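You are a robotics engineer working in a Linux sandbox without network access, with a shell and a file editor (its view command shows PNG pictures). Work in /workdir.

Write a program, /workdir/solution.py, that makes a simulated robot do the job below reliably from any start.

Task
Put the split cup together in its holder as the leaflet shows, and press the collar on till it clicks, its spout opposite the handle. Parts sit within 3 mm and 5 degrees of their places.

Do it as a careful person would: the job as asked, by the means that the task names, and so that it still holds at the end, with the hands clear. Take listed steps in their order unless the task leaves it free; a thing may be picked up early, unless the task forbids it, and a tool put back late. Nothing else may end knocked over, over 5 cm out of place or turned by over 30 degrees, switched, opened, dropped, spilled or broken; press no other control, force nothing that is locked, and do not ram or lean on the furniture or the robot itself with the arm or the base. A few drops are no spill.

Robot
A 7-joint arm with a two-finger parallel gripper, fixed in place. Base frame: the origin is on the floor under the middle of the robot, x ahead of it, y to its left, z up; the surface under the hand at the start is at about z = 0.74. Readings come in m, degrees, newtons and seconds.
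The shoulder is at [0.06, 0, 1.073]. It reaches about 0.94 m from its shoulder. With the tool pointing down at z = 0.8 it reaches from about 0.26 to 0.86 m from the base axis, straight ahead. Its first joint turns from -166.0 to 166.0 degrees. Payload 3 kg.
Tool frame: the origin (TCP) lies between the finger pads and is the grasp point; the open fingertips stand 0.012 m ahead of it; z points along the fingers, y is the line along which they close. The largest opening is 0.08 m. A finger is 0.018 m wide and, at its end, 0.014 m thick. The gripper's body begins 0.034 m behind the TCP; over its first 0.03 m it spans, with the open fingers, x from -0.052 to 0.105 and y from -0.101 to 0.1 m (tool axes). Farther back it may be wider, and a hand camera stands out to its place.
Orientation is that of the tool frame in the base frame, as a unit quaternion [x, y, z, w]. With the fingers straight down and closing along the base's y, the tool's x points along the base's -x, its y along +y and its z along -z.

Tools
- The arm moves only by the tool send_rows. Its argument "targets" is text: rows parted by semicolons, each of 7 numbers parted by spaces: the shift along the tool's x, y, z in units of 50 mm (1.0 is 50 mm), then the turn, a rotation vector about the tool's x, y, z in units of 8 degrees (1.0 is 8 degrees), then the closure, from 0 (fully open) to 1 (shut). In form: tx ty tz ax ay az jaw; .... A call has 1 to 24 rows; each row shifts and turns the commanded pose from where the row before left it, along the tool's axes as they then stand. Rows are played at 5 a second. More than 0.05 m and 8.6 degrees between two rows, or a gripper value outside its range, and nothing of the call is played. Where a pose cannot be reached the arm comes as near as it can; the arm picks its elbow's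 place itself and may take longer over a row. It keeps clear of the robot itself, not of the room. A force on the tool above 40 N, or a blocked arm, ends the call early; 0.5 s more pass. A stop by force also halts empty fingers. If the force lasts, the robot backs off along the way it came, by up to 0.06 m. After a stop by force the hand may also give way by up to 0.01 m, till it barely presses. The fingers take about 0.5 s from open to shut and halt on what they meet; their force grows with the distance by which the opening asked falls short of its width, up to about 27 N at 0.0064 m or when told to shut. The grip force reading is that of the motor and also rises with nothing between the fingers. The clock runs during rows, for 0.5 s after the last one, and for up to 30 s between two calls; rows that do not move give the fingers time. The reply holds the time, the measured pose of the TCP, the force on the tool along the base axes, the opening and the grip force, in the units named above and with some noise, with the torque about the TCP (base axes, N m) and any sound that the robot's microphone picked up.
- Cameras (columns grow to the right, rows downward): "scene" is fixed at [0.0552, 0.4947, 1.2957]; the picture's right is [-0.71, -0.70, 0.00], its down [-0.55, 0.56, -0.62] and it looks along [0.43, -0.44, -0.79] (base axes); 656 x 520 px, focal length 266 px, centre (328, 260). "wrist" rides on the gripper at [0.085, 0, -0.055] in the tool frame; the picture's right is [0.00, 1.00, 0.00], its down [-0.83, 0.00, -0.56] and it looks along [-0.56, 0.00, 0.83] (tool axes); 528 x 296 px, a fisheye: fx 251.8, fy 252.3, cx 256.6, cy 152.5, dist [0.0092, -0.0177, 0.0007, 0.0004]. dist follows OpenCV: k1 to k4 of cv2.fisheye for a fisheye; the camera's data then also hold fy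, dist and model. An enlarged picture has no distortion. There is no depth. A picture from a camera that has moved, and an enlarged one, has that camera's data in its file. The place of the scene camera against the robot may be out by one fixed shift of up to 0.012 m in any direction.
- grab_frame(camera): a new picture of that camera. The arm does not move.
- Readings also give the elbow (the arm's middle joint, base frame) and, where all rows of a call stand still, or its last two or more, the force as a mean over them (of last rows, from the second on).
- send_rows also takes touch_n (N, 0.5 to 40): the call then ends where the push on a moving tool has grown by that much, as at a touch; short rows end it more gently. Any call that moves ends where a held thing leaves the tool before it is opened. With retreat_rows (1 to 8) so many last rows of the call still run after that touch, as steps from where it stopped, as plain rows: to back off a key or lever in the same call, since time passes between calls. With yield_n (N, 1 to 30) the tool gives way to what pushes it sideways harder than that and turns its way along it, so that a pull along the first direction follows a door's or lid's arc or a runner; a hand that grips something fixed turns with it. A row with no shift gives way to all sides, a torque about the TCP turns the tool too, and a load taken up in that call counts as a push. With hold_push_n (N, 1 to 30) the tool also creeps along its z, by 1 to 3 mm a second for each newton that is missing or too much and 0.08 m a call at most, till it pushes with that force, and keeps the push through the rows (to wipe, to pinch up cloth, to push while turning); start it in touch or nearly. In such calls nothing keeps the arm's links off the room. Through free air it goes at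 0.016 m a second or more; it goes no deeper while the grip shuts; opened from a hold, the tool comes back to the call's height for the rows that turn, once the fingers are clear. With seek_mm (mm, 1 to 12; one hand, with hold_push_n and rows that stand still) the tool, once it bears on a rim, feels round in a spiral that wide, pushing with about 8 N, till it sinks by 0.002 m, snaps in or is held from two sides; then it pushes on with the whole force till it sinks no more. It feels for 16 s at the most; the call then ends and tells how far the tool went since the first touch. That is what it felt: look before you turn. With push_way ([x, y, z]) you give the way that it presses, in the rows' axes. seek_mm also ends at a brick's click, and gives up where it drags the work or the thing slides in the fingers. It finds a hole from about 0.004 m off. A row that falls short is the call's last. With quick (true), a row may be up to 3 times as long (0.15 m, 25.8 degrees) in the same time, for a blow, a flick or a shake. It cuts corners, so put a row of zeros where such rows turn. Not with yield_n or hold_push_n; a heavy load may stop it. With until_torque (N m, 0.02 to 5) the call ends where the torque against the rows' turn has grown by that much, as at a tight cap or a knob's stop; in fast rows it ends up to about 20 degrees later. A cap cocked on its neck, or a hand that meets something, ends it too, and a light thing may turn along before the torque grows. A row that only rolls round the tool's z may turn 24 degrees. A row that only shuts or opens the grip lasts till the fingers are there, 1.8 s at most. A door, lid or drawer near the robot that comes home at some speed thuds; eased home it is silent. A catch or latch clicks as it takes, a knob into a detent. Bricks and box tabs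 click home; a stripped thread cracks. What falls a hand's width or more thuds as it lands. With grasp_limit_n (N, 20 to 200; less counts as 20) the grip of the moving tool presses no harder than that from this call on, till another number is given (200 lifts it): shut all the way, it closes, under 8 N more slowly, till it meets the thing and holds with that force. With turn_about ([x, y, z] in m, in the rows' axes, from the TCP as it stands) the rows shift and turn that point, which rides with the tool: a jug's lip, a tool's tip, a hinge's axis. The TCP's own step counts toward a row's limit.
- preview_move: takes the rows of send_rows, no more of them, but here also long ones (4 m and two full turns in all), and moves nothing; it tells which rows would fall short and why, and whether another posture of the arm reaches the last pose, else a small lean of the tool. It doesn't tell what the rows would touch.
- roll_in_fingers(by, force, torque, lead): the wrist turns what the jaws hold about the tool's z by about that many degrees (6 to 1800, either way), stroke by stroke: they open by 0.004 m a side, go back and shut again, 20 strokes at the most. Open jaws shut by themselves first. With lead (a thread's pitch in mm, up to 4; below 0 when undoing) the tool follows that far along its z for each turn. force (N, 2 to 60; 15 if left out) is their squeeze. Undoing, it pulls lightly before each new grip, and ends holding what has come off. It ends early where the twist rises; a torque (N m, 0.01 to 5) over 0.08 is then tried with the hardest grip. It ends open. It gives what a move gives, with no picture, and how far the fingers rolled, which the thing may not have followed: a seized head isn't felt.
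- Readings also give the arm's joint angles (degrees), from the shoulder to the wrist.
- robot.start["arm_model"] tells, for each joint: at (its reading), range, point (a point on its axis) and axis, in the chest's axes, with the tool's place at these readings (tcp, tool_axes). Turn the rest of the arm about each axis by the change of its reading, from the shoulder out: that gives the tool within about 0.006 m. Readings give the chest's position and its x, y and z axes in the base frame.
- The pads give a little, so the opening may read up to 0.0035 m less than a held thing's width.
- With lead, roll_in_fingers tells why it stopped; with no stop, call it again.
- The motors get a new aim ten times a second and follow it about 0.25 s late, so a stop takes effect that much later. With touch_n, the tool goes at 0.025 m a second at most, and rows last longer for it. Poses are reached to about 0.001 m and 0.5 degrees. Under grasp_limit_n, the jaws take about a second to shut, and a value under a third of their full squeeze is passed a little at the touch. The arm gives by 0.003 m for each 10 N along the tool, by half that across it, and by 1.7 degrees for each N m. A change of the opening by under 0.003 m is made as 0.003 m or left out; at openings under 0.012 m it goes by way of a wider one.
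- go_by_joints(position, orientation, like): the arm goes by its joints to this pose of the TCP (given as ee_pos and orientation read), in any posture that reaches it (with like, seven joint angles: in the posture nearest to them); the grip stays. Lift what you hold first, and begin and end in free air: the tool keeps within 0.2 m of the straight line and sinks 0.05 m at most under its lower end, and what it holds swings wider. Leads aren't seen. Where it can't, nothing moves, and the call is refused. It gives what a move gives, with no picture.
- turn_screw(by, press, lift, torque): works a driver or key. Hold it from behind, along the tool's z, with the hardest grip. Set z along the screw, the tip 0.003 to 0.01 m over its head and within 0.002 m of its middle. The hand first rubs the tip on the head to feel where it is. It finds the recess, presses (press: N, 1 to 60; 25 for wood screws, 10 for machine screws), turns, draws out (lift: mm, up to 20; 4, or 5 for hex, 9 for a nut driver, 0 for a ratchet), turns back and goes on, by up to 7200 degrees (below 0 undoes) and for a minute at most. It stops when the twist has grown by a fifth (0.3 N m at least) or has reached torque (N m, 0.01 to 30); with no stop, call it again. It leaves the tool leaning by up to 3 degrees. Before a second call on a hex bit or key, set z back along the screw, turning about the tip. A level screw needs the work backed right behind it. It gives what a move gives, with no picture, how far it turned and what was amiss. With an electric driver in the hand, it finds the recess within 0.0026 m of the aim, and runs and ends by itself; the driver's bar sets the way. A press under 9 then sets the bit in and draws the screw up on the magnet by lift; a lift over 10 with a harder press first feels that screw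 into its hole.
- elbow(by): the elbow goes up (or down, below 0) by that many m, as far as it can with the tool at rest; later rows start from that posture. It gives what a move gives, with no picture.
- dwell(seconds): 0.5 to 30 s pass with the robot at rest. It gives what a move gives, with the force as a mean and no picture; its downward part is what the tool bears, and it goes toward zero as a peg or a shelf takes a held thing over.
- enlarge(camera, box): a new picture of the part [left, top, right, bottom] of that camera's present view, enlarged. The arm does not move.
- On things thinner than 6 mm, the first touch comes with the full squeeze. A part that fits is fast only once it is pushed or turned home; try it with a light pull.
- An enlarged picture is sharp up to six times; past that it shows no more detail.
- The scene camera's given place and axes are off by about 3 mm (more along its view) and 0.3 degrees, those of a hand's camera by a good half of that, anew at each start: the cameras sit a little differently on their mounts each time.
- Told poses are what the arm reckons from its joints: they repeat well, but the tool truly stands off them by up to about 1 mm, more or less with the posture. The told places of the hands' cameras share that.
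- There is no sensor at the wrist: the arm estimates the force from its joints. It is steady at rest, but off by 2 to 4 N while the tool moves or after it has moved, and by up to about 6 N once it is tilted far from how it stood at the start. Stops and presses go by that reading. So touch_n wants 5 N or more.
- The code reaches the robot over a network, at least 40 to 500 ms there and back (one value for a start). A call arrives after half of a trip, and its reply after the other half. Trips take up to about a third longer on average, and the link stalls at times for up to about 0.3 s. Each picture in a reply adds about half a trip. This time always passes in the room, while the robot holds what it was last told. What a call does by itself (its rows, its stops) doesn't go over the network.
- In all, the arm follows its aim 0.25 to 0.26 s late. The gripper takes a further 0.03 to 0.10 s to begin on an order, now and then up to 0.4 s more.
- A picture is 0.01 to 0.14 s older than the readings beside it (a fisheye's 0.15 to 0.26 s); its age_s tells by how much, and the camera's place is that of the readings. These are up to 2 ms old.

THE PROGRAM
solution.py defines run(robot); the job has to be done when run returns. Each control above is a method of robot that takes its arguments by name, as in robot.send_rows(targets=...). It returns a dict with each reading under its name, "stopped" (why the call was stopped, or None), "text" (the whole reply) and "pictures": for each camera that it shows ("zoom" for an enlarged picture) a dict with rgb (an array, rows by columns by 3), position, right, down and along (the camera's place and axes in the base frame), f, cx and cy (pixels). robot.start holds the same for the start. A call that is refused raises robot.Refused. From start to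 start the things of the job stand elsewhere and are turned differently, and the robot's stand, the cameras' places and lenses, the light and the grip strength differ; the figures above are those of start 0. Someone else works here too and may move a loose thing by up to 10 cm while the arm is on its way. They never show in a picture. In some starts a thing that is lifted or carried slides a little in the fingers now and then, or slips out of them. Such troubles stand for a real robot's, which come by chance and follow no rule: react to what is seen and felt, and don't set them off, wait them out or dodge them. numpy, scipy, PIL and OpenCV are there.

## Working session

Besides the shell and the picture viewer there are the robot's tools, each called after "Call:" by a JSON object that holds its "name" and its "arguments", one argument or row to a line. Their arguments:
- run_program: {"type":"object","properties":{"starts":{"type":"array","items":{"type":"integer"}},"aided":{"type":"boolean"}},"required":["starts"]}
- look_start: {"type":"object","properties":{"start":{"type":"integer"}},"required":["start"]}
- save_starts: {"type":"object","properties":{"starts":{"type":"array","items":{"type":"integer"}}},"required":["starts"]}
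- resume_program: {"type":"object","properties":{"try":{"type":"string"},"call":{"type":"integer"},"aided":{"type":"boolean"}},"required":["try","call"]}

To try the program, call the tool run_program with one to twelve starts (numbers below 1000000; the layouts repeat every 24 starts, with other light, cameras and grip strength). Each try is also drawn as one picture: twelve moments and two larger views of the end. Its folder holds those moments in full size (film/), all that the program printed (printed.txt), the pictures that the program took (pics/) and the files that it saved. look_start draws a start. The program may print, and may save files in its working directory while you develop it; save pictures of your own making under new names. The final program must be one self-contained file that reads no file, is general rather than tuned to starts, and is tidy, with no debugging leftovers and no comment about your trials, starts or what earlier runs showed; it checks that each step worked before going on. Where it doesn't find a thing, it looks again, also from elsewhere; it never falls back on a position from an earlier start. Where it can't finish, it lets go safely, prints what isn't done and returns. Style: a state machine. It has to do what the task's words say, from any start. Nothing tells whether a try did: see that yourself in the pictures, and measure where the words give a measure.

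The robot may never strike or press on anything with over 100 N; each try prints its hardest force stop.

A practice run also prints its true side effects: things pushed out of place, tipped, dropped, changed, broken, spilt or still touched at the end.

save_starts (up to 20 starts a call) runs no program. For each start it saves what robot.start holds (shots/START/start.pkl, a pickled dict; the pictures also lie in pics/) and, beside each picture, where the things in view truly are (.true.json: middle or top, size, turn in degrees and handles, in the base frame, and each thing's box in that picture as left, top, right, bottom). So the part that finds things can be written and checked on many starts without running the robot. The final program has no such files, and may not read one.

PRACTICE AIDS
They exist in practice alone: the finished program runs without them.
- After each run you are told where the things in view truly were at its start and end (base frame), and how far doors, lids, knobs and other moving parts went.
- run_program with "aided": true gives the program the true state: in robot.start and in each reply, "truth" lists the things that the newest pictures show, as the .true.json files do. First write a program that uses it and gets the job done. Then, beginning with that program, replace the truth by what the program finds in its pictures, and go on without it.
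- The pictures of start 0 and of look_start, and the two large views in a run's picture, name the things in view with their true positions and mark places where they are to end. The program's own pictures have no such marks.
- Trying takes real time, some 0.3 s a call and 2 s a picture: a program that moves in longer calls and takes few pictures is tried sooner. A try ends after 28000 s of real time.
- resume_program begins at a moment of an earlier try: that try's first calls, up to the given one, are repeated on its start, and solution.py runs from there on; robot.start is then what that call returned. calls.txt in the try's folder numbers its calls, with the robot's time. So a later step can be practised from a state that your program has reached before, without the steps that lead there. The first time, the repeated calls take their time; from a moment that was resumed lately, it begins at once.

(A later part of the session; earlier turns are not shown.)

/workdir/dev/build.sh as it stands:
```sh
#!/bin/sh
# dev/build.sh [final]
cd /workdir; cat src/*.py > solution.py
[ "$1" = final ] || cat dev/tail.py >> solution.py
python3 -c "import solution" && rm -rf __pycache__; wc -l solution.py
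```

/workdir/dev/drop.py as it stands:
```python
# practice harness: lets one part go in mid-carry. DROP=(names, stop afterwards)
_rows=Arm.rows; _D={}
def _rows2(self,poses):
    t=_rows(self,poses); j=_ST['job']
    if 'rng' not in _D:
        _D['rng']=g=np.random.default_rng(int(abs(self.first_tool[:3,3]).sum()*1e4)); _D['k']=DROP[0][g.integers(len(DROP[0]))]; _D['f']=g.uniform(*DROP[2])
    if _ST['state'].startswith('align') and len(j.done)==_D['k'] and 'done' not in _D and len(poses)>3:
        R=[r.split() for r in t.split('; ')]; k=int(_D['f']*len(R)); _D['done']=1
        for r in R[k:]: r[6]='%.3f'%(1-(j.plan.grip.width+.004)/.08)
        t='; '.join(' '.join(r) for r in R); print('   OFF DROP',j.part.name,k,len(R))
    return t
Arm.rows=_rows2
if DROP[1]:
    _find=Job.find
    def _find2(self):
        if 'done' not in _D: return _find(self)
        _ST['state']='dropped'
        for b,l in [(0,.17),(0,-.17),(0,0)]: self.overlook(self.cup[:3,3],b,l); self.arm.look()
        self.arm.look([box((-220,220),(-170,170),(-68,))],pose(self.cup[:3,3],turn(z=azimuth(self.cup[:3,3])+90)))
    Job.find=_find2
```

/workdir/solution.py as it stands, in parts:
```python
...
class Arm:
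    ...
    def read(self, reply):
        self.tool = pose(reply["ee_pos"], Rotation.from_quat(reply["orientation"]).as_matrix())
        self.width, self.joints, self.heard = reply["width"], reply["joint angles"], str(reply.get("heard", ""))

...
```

```bash
cd /workdir && dev/build.sh && (echo "DROP=([0,1,2,3,4],False,(0.1,0.95))"; cat dev/drop.py) >> solution.py
```

```text
1785 solution.py
```

Call:
{"name": "run_program", "arguments": {
  "starts": [49,37,55,62,59,65,67,70,50,51,57,69]
}}

```text
start 49: the program ran to its end; ended at 550 s after 294 calls; force stops 0; side effects: none; picture: runs/082_start49/film.png
truly, at the start (base frame, m): short divider middle [0.018, 0.774, 0.775], turned -9.0 degrees; medium divider middle [0.003, 0.679, 0.775], turned -9.0 degrees; long divider middle [0.023, 0.805, 0.775], turned -9.0 degrees; medium divider middle [0.013, 0.742, 0.775], turned -9.0 degrees; short divider middle [0.008, 0.711, 0.775], turned -9.0 degrees; slide-in handle middle [0.328, 0.603, 0.756], turned 172.0 degrees; spout collar middle [0.383, 0.771, 0.752], turned -176.0 degrees; pouring strainer middle [-0.195, 0.627, 0.757], turned 0.0 degrees; slotted block middle [0.013, 0.742, 0.751], turned -9.0 degrees
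truly, at the end (base frame, m): short divider middle [0.205, 0.754, 0.779], turned 2.0 degrees; medium divider middle [0.204, 0.805, 0.779], turned 2.0 degrees; long divider middle [0.204, 0.788, 0.779], turned 2.0 degrees; medium divider middle [0.205, 0.77, 0.779], turned 2.0 degrees; short divider middle [0.203, 0.822, 0.779], turned -178.0 degrees; slide-in handle middle [0.281, 0.79, 0.782], turned 2.0 degrees; spout collar middle [0.2, 0.787, 0.812], turned 1.0 degrees; split cup body middle [0.209, 0.788, 0.777], turned 2.0 degrees; split cup leaflet middle [0.215, 1.03, 0.873], turned 15.0 degrees; slotted block middle [0.013, 0.741, 0.751], turned -9.0 degrees
Done: the dividers and the handle are in their seats, and the collar has clicked. END t550 calls 294

start 37: the program ran to its end; ended at 606 s after 313 calls; force stops 0; side effects: none; picture: runs/082_start37/film.png
truly, at the start (base frame, m): short divider middle [0.045, 0.707, 0.775], turned -35.0 degrees; medium divider middle [-0.01, 0.629, 0.775], turned -35.0 degrees; long divider middle [0.064, 0.734, 0.775], turned -35.0 degrees; medium divider middle [0.027, 0.681, 0.775], turned -35.0 degrees; short divider middle [0.009, 0.655, 0.775], turned -35.0 degrees; slide-in handle middle [0.373, 0.599, 0.756], turned 9.0 degrees; spout collar middle [0.38, 0.712, 0.752], turned -2.0 degrees
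truly, at the end (base frame, m): short divider middle [0.205, 0.772, 0.779], turned 0.0 degrees; medium divider middle [0.206, 0.755, 0.779], turned 0.0 degrees; long divider middle [0.205, 0.738, 0.779], turned 0.0 degrees; medium divider middle [0.206, 0.72, 0.779], turned 0.0 degrees; short divider middle [0.205, 0.704, 0.779], turned 0.0 degrees; slide-in handle middle [0.282, 0.738, 0.782], turned 0.0 degrees; spout collar middle [0.201, 0.738, 0.812], turned -1.0 degrees; split cup body middle [0.209, 0.738, 0.777], turned 0.0 degrees; slotted block middle [0.015, 0.663, 0.751], turned -32.0 degrees; split cup leaflet middle [0.163, 0.996, 0.873], turned 5.0 degrees
Done: the dividers and the handle are in their seats, and the collar has clicked. END t606 calls 313

start 55: the program ran to its end; ended at 561 s after 301 calls; force stops 0; side effects: none; picture: runs/082_start55/film.png
truly, at the start (base frame, m): short divider middle [0.466, 0.462, 0.775], turned -80.0 degrees; medium divider middle [0.372, 0.445, 0.775], turned -80.0 degrees; long divider middle [0.498, 0.468, 0.775], turned -80.0 degrees; medium divider middle [0.435, 0.457, 0.775], turned -80.0 degrees; short divider middle [0.403, 0.451, 0.775], turned -80.0 degrees; slide-in handle middle [0.42, 0.151, 0.756], turned -106.0 degrees; spout collar middle [0.587, 0.122, 0.752], turned 61.0 degrees; pouring strainer middle [0.129, 0.475, 0.757], turned -45.0 degrees; drip tray middle [0.253, 0.599, 0.747], turned -45.0 degrees; slotted block middle [0.435, 0.457, 0.751], turned -80.0 degrees
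truly, at the end (base frame, m): short divider middle [0.502, 0.281, 0.779], turned -44.0 degrees; medium divider middle [0.537, 0.317, 0.779], turned -44.0 degrees; long divider middle [0.525, 0.305, 0.779], turned -44.0 degrees; medium divider middle [0.514, 0.293, 0.779], turned -44.0 degrees; short divider middle [0.549, 0.329, 0.779], turned -44.0 degrees; slide-in handle middle [0.581, 0.253, 0.782], turned -44.0 degrees; spout collar middle [0.522, 0.308, 0.812], turned -44.0 degrees; split cup body middle [0.528, 0.303, 0.777], turned -44.0 degrees; slotted block middle [0.434, 0.456, 0.751], turned -79.0 degrees; split cup leaflet middle [0.713, 0.511, 0.873], turned -54.0 degrees
Done: the dividers and the handle are in their seats, and the collar has clicked. END t560 calls 301

start 62: the program ran to its end; ended at 527 s after 274 calls; force stops 0; side effects: none; picture: runs/082_start62/film.png
truly, at the start (base frame, m): short divider middle [0.413, 0.507, 0.775], turned -35.0 degrees; medium divider middle [0.359, 0.428, 0.775], turned -35.0 degrees; long divider middle [0.431, 0.533, 0.775], turned -35.0 degrees; medium divider middle [0.395, 0.481, 0.775], turned -35.0 degrees; short divider middle [0.377, 0.454, 0.775], turned -35.0 degrees; slide-in handle middle [0.341, 0.304, 0.756], turned -21.0 degrees; spout collar middle [0.614, 0.206, 0.752], turned 178.0 degrees; split cup body middle [0.528, 0.373, 0.777], turned -45.0 degrees
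truly, at the end (base frame, m): short divider middle [0.549, 0.4, 0.779], turned 136.0 degrees; medium divider middle [0.536, 0.389, 0.779], turned 136.0 degrees; long divider middle [0.525, 0.377, 0.779], turned 136.0 degrees; medium divider middle [0.513, 0.365, 0.779], turned 136.0 degrees; short divider middle [0.501, 0.353, 0.779], turned 136.0 degrees; slide-in handle middle [0.58, 0.324, 0.782], turned -44.0 degrees; spout collar middle [0.522, 0.379, 0.812], turned -44.0 degrees; split cup body middle [0.528, 0.374, 0.777], turned -44.0 degrees; slotted block middle [0.394, 0.479, 0.751], turned -34.0 degrees; split cup leaflet middle [0.703, 0.573, 0.873], turned -50.0 degrees
Done: the dividers and the handle are in their seats, and the collar has clicked. END t527 calls 274

start 59: the program ran to its end; ended at 483 s after 272 calls; force stops 0; side effects: none; picture: runs/082_start59/film.png
truly, at the start (base frame, m): short divider middle [0.345, 0.526, 0.775], turned -10.0 degrees; medium divider middle [0.329, 0.431, 0.775], turned -10.0 degrees; long divider middle [0.35, 0.557, 0.775], turned -10.0 degrees; medium divider middle [0.34, 0.494, 0.775], turned -10.0 degrees; short divider middle [0.335, 0.463, 0.775], turned -10.0 degrees; slide-in handle middle [0.571, 0.271, 0.756], turned -83.0 degrees; spout collar middle [0.688, 0.353, 0.752], turned 135.0 degrees; slotted block middle [0.34, 0.494, 0.751], turned -10.0 degrees; split cup body middle [0.528, 0.444, 0.777], turned -45.0 degrees
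truly, at the end (base frame, m): short divider middle [0.502, 0.422, 0.779], turned 136.0 degrees; medium divider middle [0.538, 0.458, 0.779], turned 136.0 degrees; long divider middle [0.525, 0.447, 0.779], turned 136.0 degrees; medium divider middle [0.513, 0.435, 0.779], turned 136.0 degrees; short divider middle [0.549, 0.471, 0.779], turned 136.0 degrees; slide-in handle middle [0.581, 0.394, 0.782], turned -44.0 degrees; spout collar middle [0.522, 0.45, 0.812], turned -44.0 degrees; split cup body middle [0.528, 0.444, 0.777], turned -44.0 degrees; slotted block middle [0.34, 0.493, 0.751], turned -9.0 degrees; split cup leaflet middle [0.75, 0.63, 0.873], turned -55.0 degrees
Done: the dividers and the handle are in their seats, and the collar has clicked. END t483 calls 272

start 65: the program ran to its end; ended at 406 s after 247 calls; force stops 0; side effects: none; picture: runs/082_start65/film.png
truly, at the start (base frame, m): short divider middle [0.375, 0.523, 0.775], turned -46.0 degrees; medium divider middle [0.306, 0.456, 0.775], turned -46.0 degrees; long divider middle [0.398, 0.545, 0.775], turned -46.0 degrees; medium divider middle [0.352, 0.501, 0.775], turned -46.0 degrees; short divider middle [0.329, 0.478, 0.775], turned -46.0 degrees; slide-in handle middle [0.539, 0.519, 0.756], turned 96.0 degrees; spout collar middle [0.606, 0.3, 0.752], turned -104.0 degrees; pouring strainer middle [0.093, 0.581, 0.757], turned -45.0 degrees; slotted block middle [0.352, 0.501, 0.751], turned -46.0 degrees; drip tray middle [0.217, 0.705, 0.747], turned -45.0 degrees; split cup body middle [0.492, 0.408, 0.777], turned -45.0 degrees
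truly, at the end (base frame, m): short divider middle [0.466, 0.387, 0.779], turned -45.0 degrees; medium divider middle [0.502, 0.423, 0.779], turned -45.0 degrees; long divider middle [0.49, 0.412, 0.779], turned -45.0 degrees; medium divider middle [0.478, 0.4, 0.779], turned -45.0 degrees; short divider middle [0.514, 0.435, 0.779], turned -45.0 degrees; slide-in handle middle [0.544, 0.358, 0.782], turned -45.0 degrees; spout collar middle [0.487, 0.415, 0.812], turned -45.0 degrees; split cup body middle [0.493, 0.409, 0.777], turned -45.0 degrees; slotted block middle [0.349, 0.507, 0.751], turned -44.0 degrees; split cup leaflet middle [0.7, 0.62, 0.873], turned -37.0 degrees
Done: the dividers and the handle are in their seats, and the collar has clicked. END t406 calls 247

start 67: the program ran to its end; ended at 399 s after 246 calls; force stops 0; side effects: none; picture: runs/082_start67/film.png
truly, at the start (base frame, m): short divider middle [0.435, 0.555, 0.775], turned -34.0 degrees; medium divider middle [0.382, 0.475, 0.775], turned -34.0 degrees; long divider middle [0.452, 0.582, 0.775], turned -34.0 degrees; medium divider middle [0.417, 0.528, 0.775], turned -34.0 degrees; short divider middle [0.399, 0.502, 0.775], turned -34.0 degrees; slide-in handle middle [0.528, 0.128, 0.756], turned -60.0 degrees; spout collar middle [0.672, 0.242, 0.752], turned 77.0 degrees; pouring strainer middle [0.129, 0.546, 0.757], turned -45.0 degrees
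truly, at the end (base frame, m): short divider middle [0.55, 0.399, 0.779], turned 135.0 degrees; medium divider middle [0.538, 0.387, 0.779], turned 135.0 degrees; long divider middle [0.526, 0.376, 0.779], turned 135.0 degrees; medium divider middle [0.514, 0.363, 0.779], turned 135.0 degrees; short divider middle [0.501, 0.352, 0.779], turned 135.0 degrees; slide-in handle middle [0.58, 0.322, 0.782], turned -45.0 degrees; spout collar middle [0.523, 0.379, 0.812], turned -46.0 degrees; split cup body middle [0.528, 0.373, 0.777], turned -45.0 degrees; slotted block middle [0.418, 0.529, 0.751], turned -34.0 degrees; split cup leaflet middle [0.71, 0.588, 0.873], turned -38.0 degrees
Done: the dividers and the handle are in their seats, and the collar has clicked. END t399 calls 246

start 70: the program ran to its end; ended at 468 s after 263 calls; force stops 0; side effects: none; picture: runs/082_start70/film.png
truly, at the start (base frame, m): short divider middle [0.382, 0.447, 0.775], turned -21.0 degrees; medium divider middle [0.348, 0.357, 0.775], turned -21.0 degrees; long divider middle [0.394, 0.477, 0.775], turned -21.0 degrees; medium divider middle [0.371, 0.417, 0.775], turned -21.0 degrees; short divider middle [0.36, 0.387, 0.775], turned -21.0 degrees; slide-in handle middle [0.468, 0.21, 0.756], turned -5.0 degrees; spout collar middle [0.633, 0.244, 0.752], turned 60.0 degrees; slotted block middle [0.371, 0.417, 0.751], turned -21.0 degrees; split cup body middle [0.528, 0.373, 0.777], turned -45.0 degrees; pouring strainer middle [0.129, 0.546, 0.757], turned -45.0 degrees
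truly, at the end (base frame, m): short divider middle [0.55, 0.4, 0.779], turned 134.0 degrees; medium divider middle [0.537, 0.389, 0.779], turned 134.0 degrees; long divider middle [0.525, 0.377, 0.779], turned 134.0 degrees; medium divider middle [0.514, 0.364, 0.779], turned 135.0 degrees; short divider middle [0.501, 0.353, 0.779], turned 135.0 degrees; slide-in handle middle [0.579, 0.322, 0.782], turned -46.0 degrees; spout collar middle [0.522, 0.379, 0.812], turned -46.0 degrees; split cup body middle [0.528, 0.374, 0.777], turned -46.0 degrees; slotted block middle [0.366, 0.419, 0.751], turned -20.0 degrees; split cup leaflet middle [0.752, 0.563, 0.873], turned -34.0 degrees
Done: the dividers and the handle are in their seats, and the collar has clicked. END t468 calls 263

start 50: the program ran to its end; ended at 483 s after 296 calls; force stops 0; side effects: none; picture: runs/082_start50/film.png
truly, at the start (base frame, m): short divider middle [0.521, 0.583, 0.775], turned -17.0 degrees; medium divider middle [0.492, 0.491, 0.775], turned -17.0 degrees; long divider middle [0.53, 0.613, 0.775], turned -17.0 degrees; medium divider middle [0.511, 0.552, 0.775], turned -17.0 degrees; short divider middle [0.502, 0.522, 0.775], turned -17.0 degrees; slide-in handle middle [0.617, 0.28, 0.756], turned 173.0 degrees; spout collar middle [0.788, 0.325, 0.752], turned -160.0 degrees
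truly, at the end (base frame, m): short divider middle [0.69, 0.471, 0.779], turned 135.0 degrees; medium divider middle [0.678, 0.459, 0.779], turned 135.0 degrees; long divider middle [0.667, 0.447, 0.779], turned 135.0 degrees; medium divider middle [0.654, 0.434, 0.779], turned 135.0 degrees; short divider middle [0.642, 0.423, 0.779], turned 135.0 degrees; slide-in handle middle [0.721, 0.393, 0.782], turned -45.0 degrees; spout collar middle [0.663, 0.45, 0.812], turned -44.0 degrees; split cup body middle [0.669, 0.444, 0.777], turned -45.0 degrees; slotted block middle [0.511, 0.553, 0.751], turned -17.0 degrees; split cup leaflet middle [0.852, 0.645, 0.873], turned -62.0 degrees
Done: the dividers and the handle are in their seats, and the collar has clicked. END t483 calls 296

start 51: the program ran to its end; ended at 443 s after 252 calls; force stops 0; side effects: none; picture: runs/082_start51/film.png
truly, at the start (base frame, m): short divider middle [0.44, 0.585, 0.775], turned -22.0 degrees; medium divider middle [0.403, 0.497, 0.775], turned -22.0 degrees; long divider middle [0.452, 0.615, 0.775], turned -22.0 degrees; medium divider middle [0.428, 0.556, 0.775], turned -22.0 degrees; short divider middle [0.416, 0.526, 0.775], turned -22.0 degrees; slide-in handle middle [0.516, 0.192, 0.756], turned -122.0 degrees; spout collar middle [0.707, 0.307, 0.752], turned -117.0 degrees; split cup body middle [0.563, 0.408, 0.777], turned -45.0 degrees; slotted block middle [0.428, 0.556, 0.751], turned -22.0 degrees
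truly, at the end (base frame, m): short divider middle [0.585, 0.436, 0.779], turned 135.0 degrees; medium divider middle [0.573, 0.423, 0.779], turned 135.0 degrees; long divider middle [0.561, 0.411, 0.779], turned 135.0 degrees; medium divider middle [0.549, 0.399, 0.779], turned 135.0 degrees; short divider middle [0.537, 0.387, 0.779], turned 135.0 degrees; slide-in handle middle [0.615, 0.358, 0.782], turned -45.0 degrees; spout collar middle [0.558, 0.415, 0.812], turned -45.0 degrees; split cup body middle [0.564, 0.409, 0.777], turned -45.0 degrees; split cup leaflet middle [0.713, 0.598, 0.873], turned -41.0 degrees; slotted block middle [0.428, 0.556, 0.751], turned -22.0 degrees
Done: the dividers and the handle are in their seats, and the collar has clicked. END t443 calls 252

start 57: the program ran to its end; ended at 381 s after 252 calls; force stops 0; side effects: none; picture: runs/082_start57/film.png
truly, at the start (base frame, m): short divider middle [0.549, 0.559, 0.775], turned -80.0 degrees; medium divider middle [0.454, 0.542, 0.775], turned -80.0 degrees; long divider middle [0.58, 0.564, 0.775], turned -80.0 degrees; medium divider middle [0.517, 0.553, 0.775], turned -80.0 degrees; short divider middle [0.486, 0.548, 0.775], turned -80.0 degrees; slide-in handle middle [0.495, 0.366, 0.756], turned 91.0 degrees; spout collar middle [0.663, 0.202, 0.752], turned -26.0 degrees
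truly, at the end (base frame, m): short divider middle [0.606, 0.389, 0.779], turned -49.0 degrees; medium divider middle [0.645, 0.422, 0.779], turned -49.0 degrees; long divider middle [0.632, 0.411, 0.779], turned -49.0 degrees; medium divider middle [0.619, 0.4, 0.779], turned -49.0 degrees; short divider middle [0.657, 0.434, 0.779], turned -49.0 degrees; slide-in handle middle [0.682, 0.354, 0.782], turned -49.0 degrees; spout collar middle [0.629, 0.415, 0.812], turned -49.0 degrees; split cup body middle [0.634, 0.409, 0.777], turned -49.0 degrees; slotted block middle [0.518, 0.553, 0.751], turned -80.0 degrees; split cup leaflet middle [0.83, 0.575, 0.873], turned -35.0 degrees
Done: the dividers and the handle are in their seats, and the collar has clicked. END t381 calls 252

start 69: the program ran to its end; ended at 436 s after 261 calls; force stops 0; side effects: none; picture: runs/082_start69/film.png
truly, at the start (base frame, m): short divider middle [0.403, 0.58, 0.775], turned -43.0 degrees; medium divider middle [0.337, 0.51, 0.775], turned -43.0 degrees; long divider middle [0.425, 0.603, 0.775], turned -43.0 degrees; medium divider middle [0.381, 0.556, 0.775], turned -43.0 degrees; short divider middle [0.359, 0.533, 0.775], turned -43.0 degrees; slide-in handle middle [0.375, 0.361, 0.756], turned -123.0 degrees; spout collar middle [0.66, 0.295, 0.752], turned -150.0 degrees; pouring strainer middle [0.093, 0.581, 0.757], turned -45.0 degrees; drip tray middle [0.217, 0.705, 0.747], turned -45.0 degrees; small white canvas middle [-0.013, 0.786, 0.748], turned -45.0 degrees
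truly, at the end (base frame, m): short divider middle [0.515, 0.435, 0.779], turned -46.0 degrees; medium divider middle [0.503, 0.423, 0.779], turned -46.0 degrees; long divider middle [0.49, 0.411, 0.779], turned -46.0 degrees; medium divider middle [0.478, 0.4, 0.779], turned -46.0 degrees; short divider middle [0.465, 0.388, 0.779], turned 134.0 degrees; slide-in handle middle [0.543, 0.357, 0.782], turned -46.0 degrees; spout collar middle [0.487, 0.415, 0.812], turned -45.0 degrees; split cup body middle [0.492, 0.409, 0.777], turned -46.0 degrees; slotted block middle [0.378, 0.558, 0.751], turned -46.0 degrees; split cup leaflet middle [0.675, 0.604, 0.873], turned -53.0 degrees
Done: the dividers and the handle are in their seats, and the collar has clicked. END t436 calls 261
```

```bash
cd /workdir && rm -rf src_v8 && cp -r src src_v8; python3 dev/sum.py 082 | cut -d'|' -f1 | cut -c1-220; grep -c "cannot go" runs/082*/out.txt | tr '\n' ' '; dev/build.sh && (echo "DROP=([5,6],False,(0.1,0.95))"; cat dev/drop.py) >> solution.py
```

```text
37 OK t606  med:faaglAI.faglAI. sho:faglAR.H.f?ZVbf?ZfaglAI.H.f?ZVbf?ZD?ZVSCUlAI. han:faaglAI. 
49 OK t550  sho:faglAR.f?ZfaglAI.H.f?ZVSCUlAI. han:faglAI.H. col:fa?ZVS?aglAI.P. 
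50 OK t483  lon:sG.faglAR.f?faaglAR.f?ZVSR.f?ZVSCUlAI. 
51 OK t443  sho:faglAR.H.f?ZVSCUlAI.faglAI. han:fagbfaglAI. 
55 OK t560  sho:faglAI.faglAR.f?ZVbf?ZVS?ZVSCUlAI. col:faglAIAI.P. 
57 OK t381  sho:faglAI.faglAR.f?ZVSCUlAIAIAI. 
59 OK t483  lon:sG.faglAR.f?ZVS?ZVSCUlAI. han:faglAI.H. 
62 OK t527  lon:sG.faglAR.f?Zf?ZD?ZVSCUlAI. 
65 OK t406  sho:faglAR.f?ZfaglAI.f?ZVSCUlAI. 
67 OK t399  sho:faglAI.faglAR.f?ZVSCUlAI. col:faaglAI.P. 
69 OK t436  sho:faglAI.faglAR.f?ZD?ZVSCUlAI. 
70 OK t468  lon:sG.faglAR.f?Zf?ZD?ZVSCUlAI. 
runs/082_start37/out.txt:0 runs/082_start49/out.txt:0 runs/082_start50/out.txt:0 runs/082_start51/out.txt:0 runs/082_start55/out.txt:0 runs/082_start57/out.txt:0 runs/082_start59/out.txt:0 runs/082_start62/out.txt:0 runs/082_start65/out.txt:0 runs/082_start67/out.txt:0 runs/082_start69/out.txt:0 runs/082_start70/out.txt:0 1785 solution.py
```

Call:
{"name": "run_program", "arguments": {
  "starts": [48,52,54,56,58,60,63,64,66,68,72,73]
}}

```text
start 48: the program ran to its end; ended at 355 s after 230 calls; force stops 0; side effects: none; picture: runs/083_start48/film.png
truly, at the start (base frame, m): short divider middle [0.355, 0.499, 0.775], turned -53.0 degrees; medium divider middle [0.279, 0.44, 0.775], turned -53.0 degrees; long divider middle [0.381, 0.518, 0.775], turned -53.0 degrees; medium divider middle [0.33, 0.479, 0.775], turned -53.0 degrees; short divider middle [0.304, 0.46, 0.775], turned -53.0 degrees; slide-in handle middle [0.503, 0.245, 0.756], turned -30.0 degrees; spout collar middle [0.593, 0.287, 0.752], turned -47.0 degrees; split cup body middle [0.457, 0.373, 0.777], turned -45.0 degrees; slotted block middle [0.33, 0.479, 0.751], turned -53.0 degrees
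truly, at the end (base frame, m): short divider middle [0.479, 0.399, 0.779], turned -46.0 degrees; medium divider middle [0.467, 0.388, 0.779], turned -45.0 degrees; long divider middle [0.454, 0.377, 0.779], turned -45.0 degrees; medium divider middle [0.443, 0.364, 0.779], turned -45.0 degrees; short divider middle [0.43, 0.352, 0.779], turned -45.0 degrees; slide-in handle middle [0.509, 0.322, 0.782], turned -45.0 degrees; spout collar middle [0.452, 0.379, 0.812], turned -48.0 degrees; split cup body middle [0.457, 0.373, 0.777], turned -45.0 degrees; slotted block middle [0.331, 0.48, 0.751], turned -53.0 degrees; split cup leaflet middle [0.648, 0.547, 0.873], turned -39.0 degrees
Done: the dividers and the handle are in their seats, and the collar has clicked. END t355 calls 230

start 52: the program ran to its end; ended at 421 s after 253 calls; force stops 0; side effects: none; picture: runs/083_start52/film.png
truly, at the start (base frame, m): short divider middle [0.025, 0.758, 0.775], turned 1.0 degrees; medium divider middle [0.026, 0.662, 0.775], turned 1.0 degrees; long divider middle [0.024, 0.79, 0.775], turned 1.0 degrees; medium divider middle [0.025, 0.726, 0.775], turned 1.0 degrees; short divider middle [0.025, 0.694, 0.775], turned 1.0 degrees; slide-in handle middle [0.106, 0.517, 0.756], turned -70.0 degrees; spout collar middle [0.227, 0.536, 0.752], turned -2.0 degrees; slotted block middle [0.025, 0.726, 0.751], turned 1.0 degrees; split cup body middle [0.209, 0.687, 0.777], turned 0.0 degrees; pouring strainer middle [-0.195, 0.527, 0.757], turned 0.0 degrees
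truly, at the end (base frame, m): short divider middle [0.203, 0.721, 0.779], turned -177.0 degrees; medium divider middle [0.204, 0.704, 0.779], turned -177.0 degrees; long divider middle [0.205, 0.688, 0.779], turned 3.0 degrees; medium divider middle [0.207, 0.671, 0.779], turned -177.0 degrees; short divider middle [0.207, 0.654, 0.779], turned -177.0 degrees; slide-in handle middle [0.282, 0.692, 0.782], turned 3.0 degrees; spout collar middle [0.201, 0.688, 0.812], turned 0.0 degrees; split cup body middle [0.209, 0.688, 0.777], turned 3.0 degrees; slotted block middle [0.025, 0.727, 0.751], turned 1.0 degrees; split cup leaflet middle [0.19, 0.961, 0.873], turned 8.0 degrees
Done: the dividers and the handle are in their seats, and the collar has clicked. END t421 calls 253

start 54: the program ran to its end; ended at 511 s after 244 calls; force stops 0; side effects: none; picture: runs/083_start54/film.png
truly, at the start (base frame, m): short divider middle [0.499, 0.544, 0.775], turned -38.0 degrees; medium divider middle [0.439, 0.469, 0.775], turned -38.0 degrees; long divider middle [0.519, 0.569, 0.775], turned -38.0 degrees; medium divider middle [0.479, 0.519, 0.775], turned -38.0 degrees; short divider middle [0.459, 0.494, 0.775], turned -38.0 degrees; slide-in handle middle [0.738, 0.199, 0.756], turned -117.0 degrees; spout collar middle [0.801, 0.319, 0.752], turned -158.0 degrees; slotted block middle [0.479, 0.519, 0.751], turned -38.0 degrees
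truly, at the end (base frame, m): short divider middle [0.643, 0.423, 0.779], turned 136.0 degrees; medium divider middle [0.679, 0.46, 0.779], turned 136.0 degrees; long divider middle [0.667, 0.447, 0.779], turned 136.0 degrees; medium divider middle [0.655, 0.435, 0.779], turned 136.0 degrees; short divider middle [0.69, 0.472, 0.779], turned 136.0 degrees; slide-in handle middle [0.722, 0.394, 0.782], turned -44.0 degrees; spout collar middle [0.664, 0.45, 0.812], turned -44.0 degrees; split cup body middle [0.67, 0.444, 0.777], turned -44.0 degrees; slotted block middle [0.479, 0.519, 0.751], turned -38.0 degrees; split cup leaflet middle [0.867, 0.635, 0.873], turned -45.0 degrees
Done: the dividers and the handle are in their seats, and the collar has clicked. END t511 calls 244

start 56: the program ran to its end; ended at 512 s after 295 calls; force stops 0; side effects: none; picture: runs/083_start56/film.png
truly, at the start (base frame, m): short divider middle [-0.009, 0.803, 0.775], turned -4.0 degrees; medium divider middle [-0.017, 0.707, 0.775], turned -4.0 degrees; long divider middle [-0.007, 0.835, 0.775], turned -4.0 degrees; medium divider middle [-0.012, 0.771, 0.775], turned -4.0 degrees; short divider middle [-0.014, 0.739, 0.775], turned -4.0 degrees; slide-in handle middle [0.35, 0.597, 0.756], turned -129.0 degrees; spout collar middle [0.34, 0.723, 0.752], turned -3.0 degrees; pouring strainer middle [-0.245, 0.577, 0.757], turned 0.0 degrees; drip tray middle [-0.245, 0.752, 0.747], turned 0.0 degrees; slotted block middle [-0.012, 0.771, 0.751], turned -4.0 degrees; small white canvas middle [-0.465, 0.647, 0.748], turned 0.0 degrees
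truly, at the end (base frame, m): short divider middle [0.154, 0.771, 0.779], turned 0.0 degrees; medium divider middle [0.155, 0.754, 0.779], turned 1.0 degrees; long divider middle [0.155, 0.737, 0.779], turned 1.0 degrees; medium divider middle [0.154, 0.721, 0.779], turned 0.0 degrees; short divider middle [0.154, 0.704, 0.779], turned 0.0 degrees; slide-in handle middle [0.231, 0.738, 0.782], turned 0.0 degrees; spout collar middle [0.151, 0.738, 0.812], turned 0.0 degrees; split cup body middle [0.159, 0.738, 0.777], turned 0.0 degrees; slotted block middle [-0.01, 0.776, 0.751], turned -5.0 degrees; split cup leaflet middle [0.13, 1.007, 0.873], turned 1.0 degrees
Done: the dividers and the handle are in their seats, and the collar has clicked. END t512 calls 295

start 58: the program ran to its end; ended at 475 s after 256 calls; force stops 0; side effects: none; picture: runs/083_start58/film.png
truly, at the start (base frame, m): short divider middle [0.091, 0.677, 0.775], turned 3.0 degrees; medium divider middle [0.096, 0.581, 0.775], turned 3.0 degrees; long divider middle [0.09, 0.709, 0.775], turned 3.0 degrees; medium divider middle [0.093, 0.645, 0.775], turned 3.0 degrees; short divider middle [0.094, 0.613, 0.775], turned 3.0 degrees; slide-in handle middle [0.404, 0.606, 0.756], turned -99.0 degrees; spout collar middle [0.436, 0.707, 0.752], turned 180.0 degrees; slotted block middle [0.093, 0.645, 0.751], turned 3.0 degrees; pouring strainer middle [-0.145, 0.577, 0.757], turned 0.0 degrees
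truly, at the end (base frame, m): short divider middle [0.255, 0.704, 0.779], turned -180.0 degrees; medium divider middle [0.254, 0.754, 0.779], turned 180.0 degrees; long divider middle [0.254, 0.738, 0.779], turned 180.0 degrees; medium divider middle [0.254, 0.721, 0.779], turned 180.0 degrees; short divider middle [0.254, 0.772, 0.779], turned -180.0 degrees; slide-in handle middle [0.331, 0.738, 0.782], turned 0.0 degrees; spout collar middle [0.251, 0.738, 0.812], turned 0.0 degrees; split cup body middle [0.259, 0.738, 0.777], turned 0.0 degrees; split cup leaflet middle [0.225, 0.955, 0.873], turned 12.0 degrees; slotted block middle [0.093, 0.644, 0.751], turned 2.0 degrees
Done: the dividers and the handle are in their seats, and the collar has clicked. END t475 calls 256

start 60: the program ran to its end; ended at 538 s after 271 calls; force stops 0; side effects: none; picture: runs/083_start60/film.png
truly, at the start (base frame, m): short divider middle [0.118, 0.65, 0.775], turned 2.0 degrees; medium divider middle [0.121, 0.554, 0.775], turned 2.0 degrees; long divider middle [0.117, 0.682, 0.775], turned 2.0 degrees; medium divider middle [0.119, 0.618, 0.775], turned 2.0 degrees; short divider middle [0.12, 0.586, 0.775], turned 2.0 degrees; slide-in handle middle [0.285, 0.488, 0.756], turned 20.0 degrees; spout collar middle [0.442, 0.605, 0.752], turned -4.0 degrees
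truly, at the end (base frame, m): short divider middle [0.255, 0.672, 0.779], turned -179.0 degrees; medium divider middle [0.255, 0.655, 0.779], turned -179.0 degrees; long divider middle [0.255, 0.637, 0.779], turned -179.0 degrees; medium divider middle [0.255, 0.621, 0.779], turned -179.0 degrees; short divider middle [0.256, 0.604, 0.779], turned -179.0 degrees; slide-in handle middle [0.332, 0.639, 0.782], turned 1.0 degrees; spout collar middle [0.251, 0.638, 0.812], turned 0.0 degrees; split cup body middle [0.259, 0.638, 0.777], turned 1.0 degrees; slotted block middle [0.119, 0.618, 0.751], turned 2.0 degrees; split cup leaflet middle [0.224, 0.909, 0.873], turned 13.0 degrees
Done: the dividers and the handle are in their seats, and the collar has clicked. END t538 calls 271

start 63: the program ran to its end; ended at 528 s after 300 calls; force stops 0; side effects: none; picture: runs/083_start63/film.png
truly, at the start (base frame, m): short divider middle [0.532, 0.595, 0.775], turned -8.0 degrees; medium divider middle [0.52, 0.5, 0.775], turned -8.0 degrees; long divider middle [0.536, 0.627, 0.775], turned -8.0 degrees; medium divider middle [0.528, 0.564, 0.775], turned -8.0 degrees; short divider middle [0.524, 0.532, 0.775], turned -8.0 degrees; slide-in handle middle [0.705, 0.483, 0.756], turned 159.0 degrees; spout collar middle [0.682, 0.2, 0.752], turned -39.0 degrees
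truly, at the end (base frame, m): short divider middle [0.655, 0.436, 0.779], turned 135.0 degrees; medium divider middle [0.642, 0.424, 0.779], turned 135.0 degrees; long divider middle [0.631, 0.412, 0.779], turned 135.0 degrees; medium divider middle [0.62, 0.399, 0.779], turned 135.0 degrees; short divider middle [0.608, 0.388, 0.779], turned 135.0 degrees; slide-in handle middle [0.686, 0.358, 0.782], turned -45.0 degrees; spout collar middle [0.628, 0.415, 0.812], turned -45.0 degrees; split cup body middle [0.634, 0.409, 0.777], turned -45.0 degrees; slotted block middle [0.528, 0.563, 0.751], turned -7.0 degrees; split cup leaflet middle [0.828, 0.57, 0.873], turned -43.0 degrees
Done: the dividers and the handle are in their seats, and the collar has clicked. END t528 calls 300

start 64: the program ran to its end; ended at 355 s after 216 calls; force stops 0; side effects: none; picture: runs/083_start64/film.png
truly, at the start (base frame, m): short divider middle [0.797, 0.129, 0.775], turned -96.0 degrees; medium divider middle [0.702, 0.139, 0.775], turned -96.0 degrees; long divider middle [0.829, 0.125, 0.775], turned -96.0 degrees; medium divider middle [0.765, 0.132, 0.775], turned -96.0 degrees; short divider middle [0.733, 0.135, 0.775], turned -96.0 degrees; slide-in handle middle [0.603, 0.112, 0.756], turned 52.0 degrees; spout collar middle [0.883, -0.226, 0.752], turned 66.0 degrees; pouring strainer middle [0.627, 0.345, 0.757], turned -90.0 degrees
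truly, at the end (base frame, m): short divider middle [0.822, -0.056, 0.779], turned -90.0 degrees; medium divider middle [0.805, -0.056, 0.779], turned -91.0 degrees; long divider middle [0.788, -0.055, 0.779], turned -90.0 degrees; medium divider middle [0.771, -0.055, 0.779], turned -90.0 degrees; short divider middle [0.754, -0.055, 0.779], turned -90.0 degrees; slide-in handle middle [0.787, -0.132, 0.782], turned -90.0 degrees; spout collar middle [0.788, -0.051, 0.812], turned -91.0 degrees; split cup body middle [0.788, -0.059, 0.777], turned -90.0 degrees; slotted block middle [0.766, 0.132, 0.751], turned -96.0 degrees; split cup leaflet middle [1.085, -0.062, 0.873], turned -93.0 degrees
Done: the dividers and the handle are in their seats, and the collar has clicked. END t355 calls 216

start 66: the program ran to its end; ended at 336 s after 216 calls; force stops 0; side effects: none; picture: runs/083_start66/film.png
truly, at the start (base frame, m): short divider middle [0.429, 0.51, 0.775], turned -15.0 degrees; medium divider middle [0.404, 0.417, 0.775], turned -15.0 degrees; long divider middle [0.437, 0.541, 0.775], turned -15.0 degrees; medium divider middle [0.42, 0.479, 0.775], turned -15.0 degrees; short divider middle [0.412, 0.448, 0.775], turned -15.0 degrees; slide-in handle middle [0.501, 0.218, 0.756], turned 145.0 degrees; spout collar middle [0.728, 0.251, 0.752], turned -94.0 degrees; pouring strainer middle [0.2, 0.546, 0.757], turned -45.0 degrees; slotted block middle [0.42, 0.479, 0.751], turned -15.0 degrees; drip tray middle [0.323, 0.67, 0.747], turned -45.0 degrees
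truly, at the end (base frame, m): short divider middle [0.62, 0.4, 0.779], turned 134.0 degrees; medium divider middle [0.608, 0.388, 0.779], turned 134.0 degrees; long divider middle [0.595, 0.377, 0.779], turned 134.0 degrees; medium divider middle [0.584, 0.364, 0.779], turned 134.0 degrees; short divider middle [0.57, 0.354, 0.779], turned 134.0 degrees; slide-in handle middle [0.649, 0.322, 0.782], turned -46.0 degrees; spout collar middle [0.593, 0.379, 0.812], turned -46.0 degrees; split cup body middle [0.598, 0.374, 0.777], turned -46.0 degrees; slotted block middle [0.42, 0.478, 0.751], turned -15.0 degrees; split cup leaflet middle [0.807, 0.531, 0.873], turned -39.0 degrees
Done: the dividers and the handle are in their seats, and the collar has clicked. END t336 calls 216

start 68: the program ran to its end; ended at 466 s after 272 calls; force stops 0; side effects: none; picture: runs/083_start68/film.png
truly, at the start (base frame, m): short divider middle [-0.006, 0.709, 0.775], turned 6.0 degrees; medium divider middle [0.005, 0.613, 0.775], turned 6.0 degrees; long divider middle [-0.01, 0.741, 0.775], turned 6.0 degrees; medium divider middle [-0.003, 0.677, 0.775], turned 6.0 degrees; short divider middle [0.001, 0.645, 0.775], turned 6.0 degrees; slide-in handle middle [0.183, 0.516, 0.756], turned 23.0 degrees; spout collar middle [0.323, 0.69, 0.752], turned 166.0 degrees; pouring strainer middle [-0.245, 0.527, 0.757], turned 0.0 degrees; slotted block middle [-0.003, 0.677, 0.751], turned 6.0 degrees
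truly, at the end (base frame, m): short divider middle [0.155, 0.721, 0.779], turned -179.0 degrees; medium divider middle [0.155, 0.705, 0.779], turned -179.0 degrees; long divider middle [0.155, 0.688, 0.779], turned -179.0 degrees; medium divider middle [0.156, 0.67, 0.779], turned -179.0 degrees; short divider middle [0.155, 0.654, 0.779], turned -179.0 degrees; slide-in handle middle [0.232, 0.689, 0.782], turned 1.0 degrees; spout collar middle [0.151, 0.687, 0.812], turned 0.0 degrees; split cup body middle [0.159, 0.688, 0.777], turned 1.0 degrees; slotted block middle [-0.003, 0.677, 0.751], turned 6.0 degrees; split cup leaflet middle [0.172, 0.963, 0.873], turned 14.0 degrees
Done: the dividers and the handle are in their seats, and the collar has clicked. END t466 calls 272

start 72: the program ran to its end; ended at 375 s after 212 calls; force stops 0; side effects: none; picture: runs/083_start72/film.png
truly, at the start (base frame, m): short divider middle [0.355, 0.499, 0.775], turned -53.0 degrees; medium divider middle [0.279, 0.44, 0.775], turned -53.0 degrees; long divider middle [0.381, 0.518, 0.775], turned -53.0 degrees; medium divider middle [0.33, 0.479, 0.775], turned -53.0 degrees; short divider middle [0.305, 0.46, 0.775], turned -53.0 degrees; slide-in handle middle [0.503, 0.244, 0.756], turned -30.0 degrees; spout collar middle [0.593, 0.287, 0.752], turned -47.0 degrees; pouring strainer middle [0.058, 0.546, 0.757], turned -45.0 degrees; slotted block middle [0.33, 0.479, 0.751], turned -53.0 degrees
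truly, at the end (base frame, m): short divider middle [0.478, 0.401, 0.779], turned -45.0 degrees; medium divider middle [0.467, 0.388, 0.779], turned -45.0 degrees; long divider middle [0.454, 0.377, 0.779], turned -45.0 degrees; medium divider middle [0.442, 0.364, 0.779], turned -45.0 degrees; short divider middle [0.43, 0.353, 0.779], turned -45.0 degrees; slide-in handle middle [0.509, 0.323, 0.782], turned -45.0 degrees; spout collar middle [0.452, 0.379, 0.812], turned -45.0 degrees; split cup body middle [0.457, 0.374, 0.777], turned -45.0 degrees; slotted block middle [0.33, 0.48, 0.751], turned -53.0 degrees; split cup leaflet middle [0.648, 0.547, 0.873], turned -39.0 degrees
Done: the dividers and the handle are in their seats, and the collar has clicked. END t375 calls 212

start 73: the program ran to its end; ended at 664 s after 335 calls; force stops 0; side effects: none; picture: runs/083_start73/film.png
truly, at the start (base frame, m): short divider middle [0.018, 0.774, 0.775], turned -9.0 degrees; medium divider middle [0.003, 0.679, 0.775], turned -9.0 degrees; long divider middle [0.023, 0.805, 0.775], turned -9.0 degrees; medium divider middle [0.013, 0.742, 0.775], turned -9.0 degrees; short divider middle [0.008, 0.711, 0.775], turned -9.0 degrees; slide-in handle middle [0.328, 0.603, 0.756], turned 172.0 degrees; spout collar middle [0.383, 0.771, 0.752], turned -176.0 degrees
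truly, at the end (base frame, m): short divider middle [0.206, 0.821, 0.779], turned 0.0 degrees; medium divider middle [0.206, 0.805, 0.779], turned 0.0 degrees; long divider middle [0.205, 0.787, 0.779], turned 0.0 degrees; medium divider middle [0.206, 0.77, 0.779], turned 0.0 degrees; short divider middle [0.205, 0.754, 0.779], turned 0.0 degrees; slide-in handle middle [0.282, 0.788, 0.782], turned 0.0 degrees; spout collar middle [0.201, 0.787, 0.812], turned 0.0 degrees; split cup body middle [0.209, 0.787, 0.777], turned 0.0 degrees; split cup leaflet middle [0.215, 1.03, 0.873], turned 15.0 degrees; slotted block middle [0.013, 0.742, 0.751], turned -9.0 degrees
Done: the dividers and the handle are in their seats, and the collar has clicked. END t664 calls 335
```

```bash
cd /workdir && cat dev/build.sh && diff -r src src_v8 && dev/build.sh final && wc solution.py && awk 'length>120' solution.py | head && python3 -c "import ast;ast.parse(open('solution.py').read())" && grep -n -i -E "debug|trial|start [0-9]|open\(|pickle|truth|DEV" solution.py | head -20
```

```text
#!/bin/sh
# dev/build.sh [final]
cd /workdir; cat src/*.py > solution.py
[ "$1" = final ] || cat dev/tail.py >> solution.py
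python3 -c "import solution" && rm -rf __pycache__; wc -l solution.py
1718 solution.py
 1718 10097 83453 solution.py
314:        def misses(trial):
315:            return targets - np.concatenate([(view.project(place(moved(guess, trial), points)) * normals).sum(1)
332:    return max((fit([view], solids, colour, guess, spread, reach) for guess in guesses), key=lambda trial: trial[1])
497:        trials = guesses + stride * random.normal(0, np.repeat([0.008, 0.25], 3), guesses.shape)
498:        trial_scores = merit(trials)
499:        better = trial_scores > scores
500:        guesses[better], scores[better] = trials[better], trial_scores[better]
```

```bash
cd /workdir && python3 dev/sum.py 083 | head -60
```

```text
48 OK t355  han:faglAR.f?aglAI. | han/align#148 OFF DROP handle 0 4 | han/align#148 HEARD thud [-1.6, 0.9, 1.8] | han/align#148 sup 0.23
52 OK t421  lon:sG.fagbfaglAI. col:faglAR.f?ZVS?aglAI.P. | lon/grasp#20 touch [0.1, 1.0, -15.4] [2.7, 1.4, 0.6] | col/align#185 OFF DROP collar 5 7 | col/align#185 sup 0.03 | col/salvage#199 touch [-0.0, -0.6, -3.5] [0.7, -2.9, 1.0]
54 OK t511  col:faaglAR.f?ZVS?aglAI.P. | col/align#174 OFF DROP collar 15 18 | col/align#174 sup 0.07 | col/salvage#188 touch [0.6, -0.0, -3.1] [-1.1, 0.4, 0.2]
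56 OK t512  lon:sG.fagbfagbfaglAI. col:faglAR.f?ZVbf?ZVbf?ZVS?aglAI.P. | lon/grasp#20 OFF [0.3, -0.9, -4.1, -0.4, 0.0, 0.1] [88.4, 78.7, 15.9, 36.7, -18.2,  | lon/back_off#22 OFF [-0.1, 0.5, 3.9, 0.6, -0.1, 0.3] [86.4, 70.4, 16.2, 48.9, -18.9, 4 | col/align#191 OFF DROP collar 1 8 | col/align#191 sup 0.05
58 OK t475  col:faglAR.f?ZVS?aglAI.P. | han/lift#154 sup 0.44 | col/align#184 OFF DROP collar 10 24 | col/align#184 sup 0.01
60 OK t538  han:faglAR.f?ZVS?ZVS?aglAI. | han/align#150 OFF DROP handle 5 7 | han/align#150 sup 0.00 | han/salvage#188 touch [0.4, -0.0, -3.6] [-0.4, 0.3, 1.2]
63 OK t528  han:faglAR.f?ZVS?ZVS?ZVS?aglAI. | sho/lift#98 slid -9.8 | han/align#152 OFF DROP handle 9 24 | han/align#152 sup 0.00 | han/salvage#213 touch [-0.3, 0.2, -3.6] [1.0, -1.3, 0.6]
64 OK t355  col:faglAR.f?aglAI.P. | col/align#171 OFF DROP collar 2 24 | col/align#171 HEARD thud [0.5, -1.1, -0.4] | col/align#171 sup 0.04
66 OK t336  han:faglAR.f?aglAI. | han/align#146 OFF DROP handle 4 24 | han/align#146 HEARD thud [1.8, 1.9, 1.2] | han/align#146 sup 0.00
68 OK t466  han:faglAR.f?ZVS?ZVS?aglAI. | han/align#151 OFF DROP handle 6 7 | han/align#151 sup 0.00 | han/salvage#165 touch [0.7, -0.4, -3.6] [1.2, -1.0, 1.8] | han/salvage#188 touch [0.2, 0.8, -2.8] [0.1, 0.0, 3.8]
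72 OK t375  han:faglAR.f?aglAI. | han/align#143 OFF DROP handle 1 4 | han/align#143 HEARD thud [0.3, -1.2, -2.4] | han/align#143 sup 0.22
73 OK t664  han:faglAR.f?ZVbf?ZD?ZVSR.f?aglAIAI.H. col:fa?ZVS?aglAI.P. | han/align#143 OFF DROP handle 16 24 | han/align#143 HEARD thud [0.3, -0.9, 0.2] | han/align#143 sup 0.00 | han/salvage#158 touch [-0.1, -0.4, -10.7] [-0.9, -0.3, 1.2] | han/set_down#196 STOP stopped in row 15: the held thing left the tool; the commanded po | han/insert#224 jam [0.0, 1.4, -2.8] | col/align#311 slid -2.7
```

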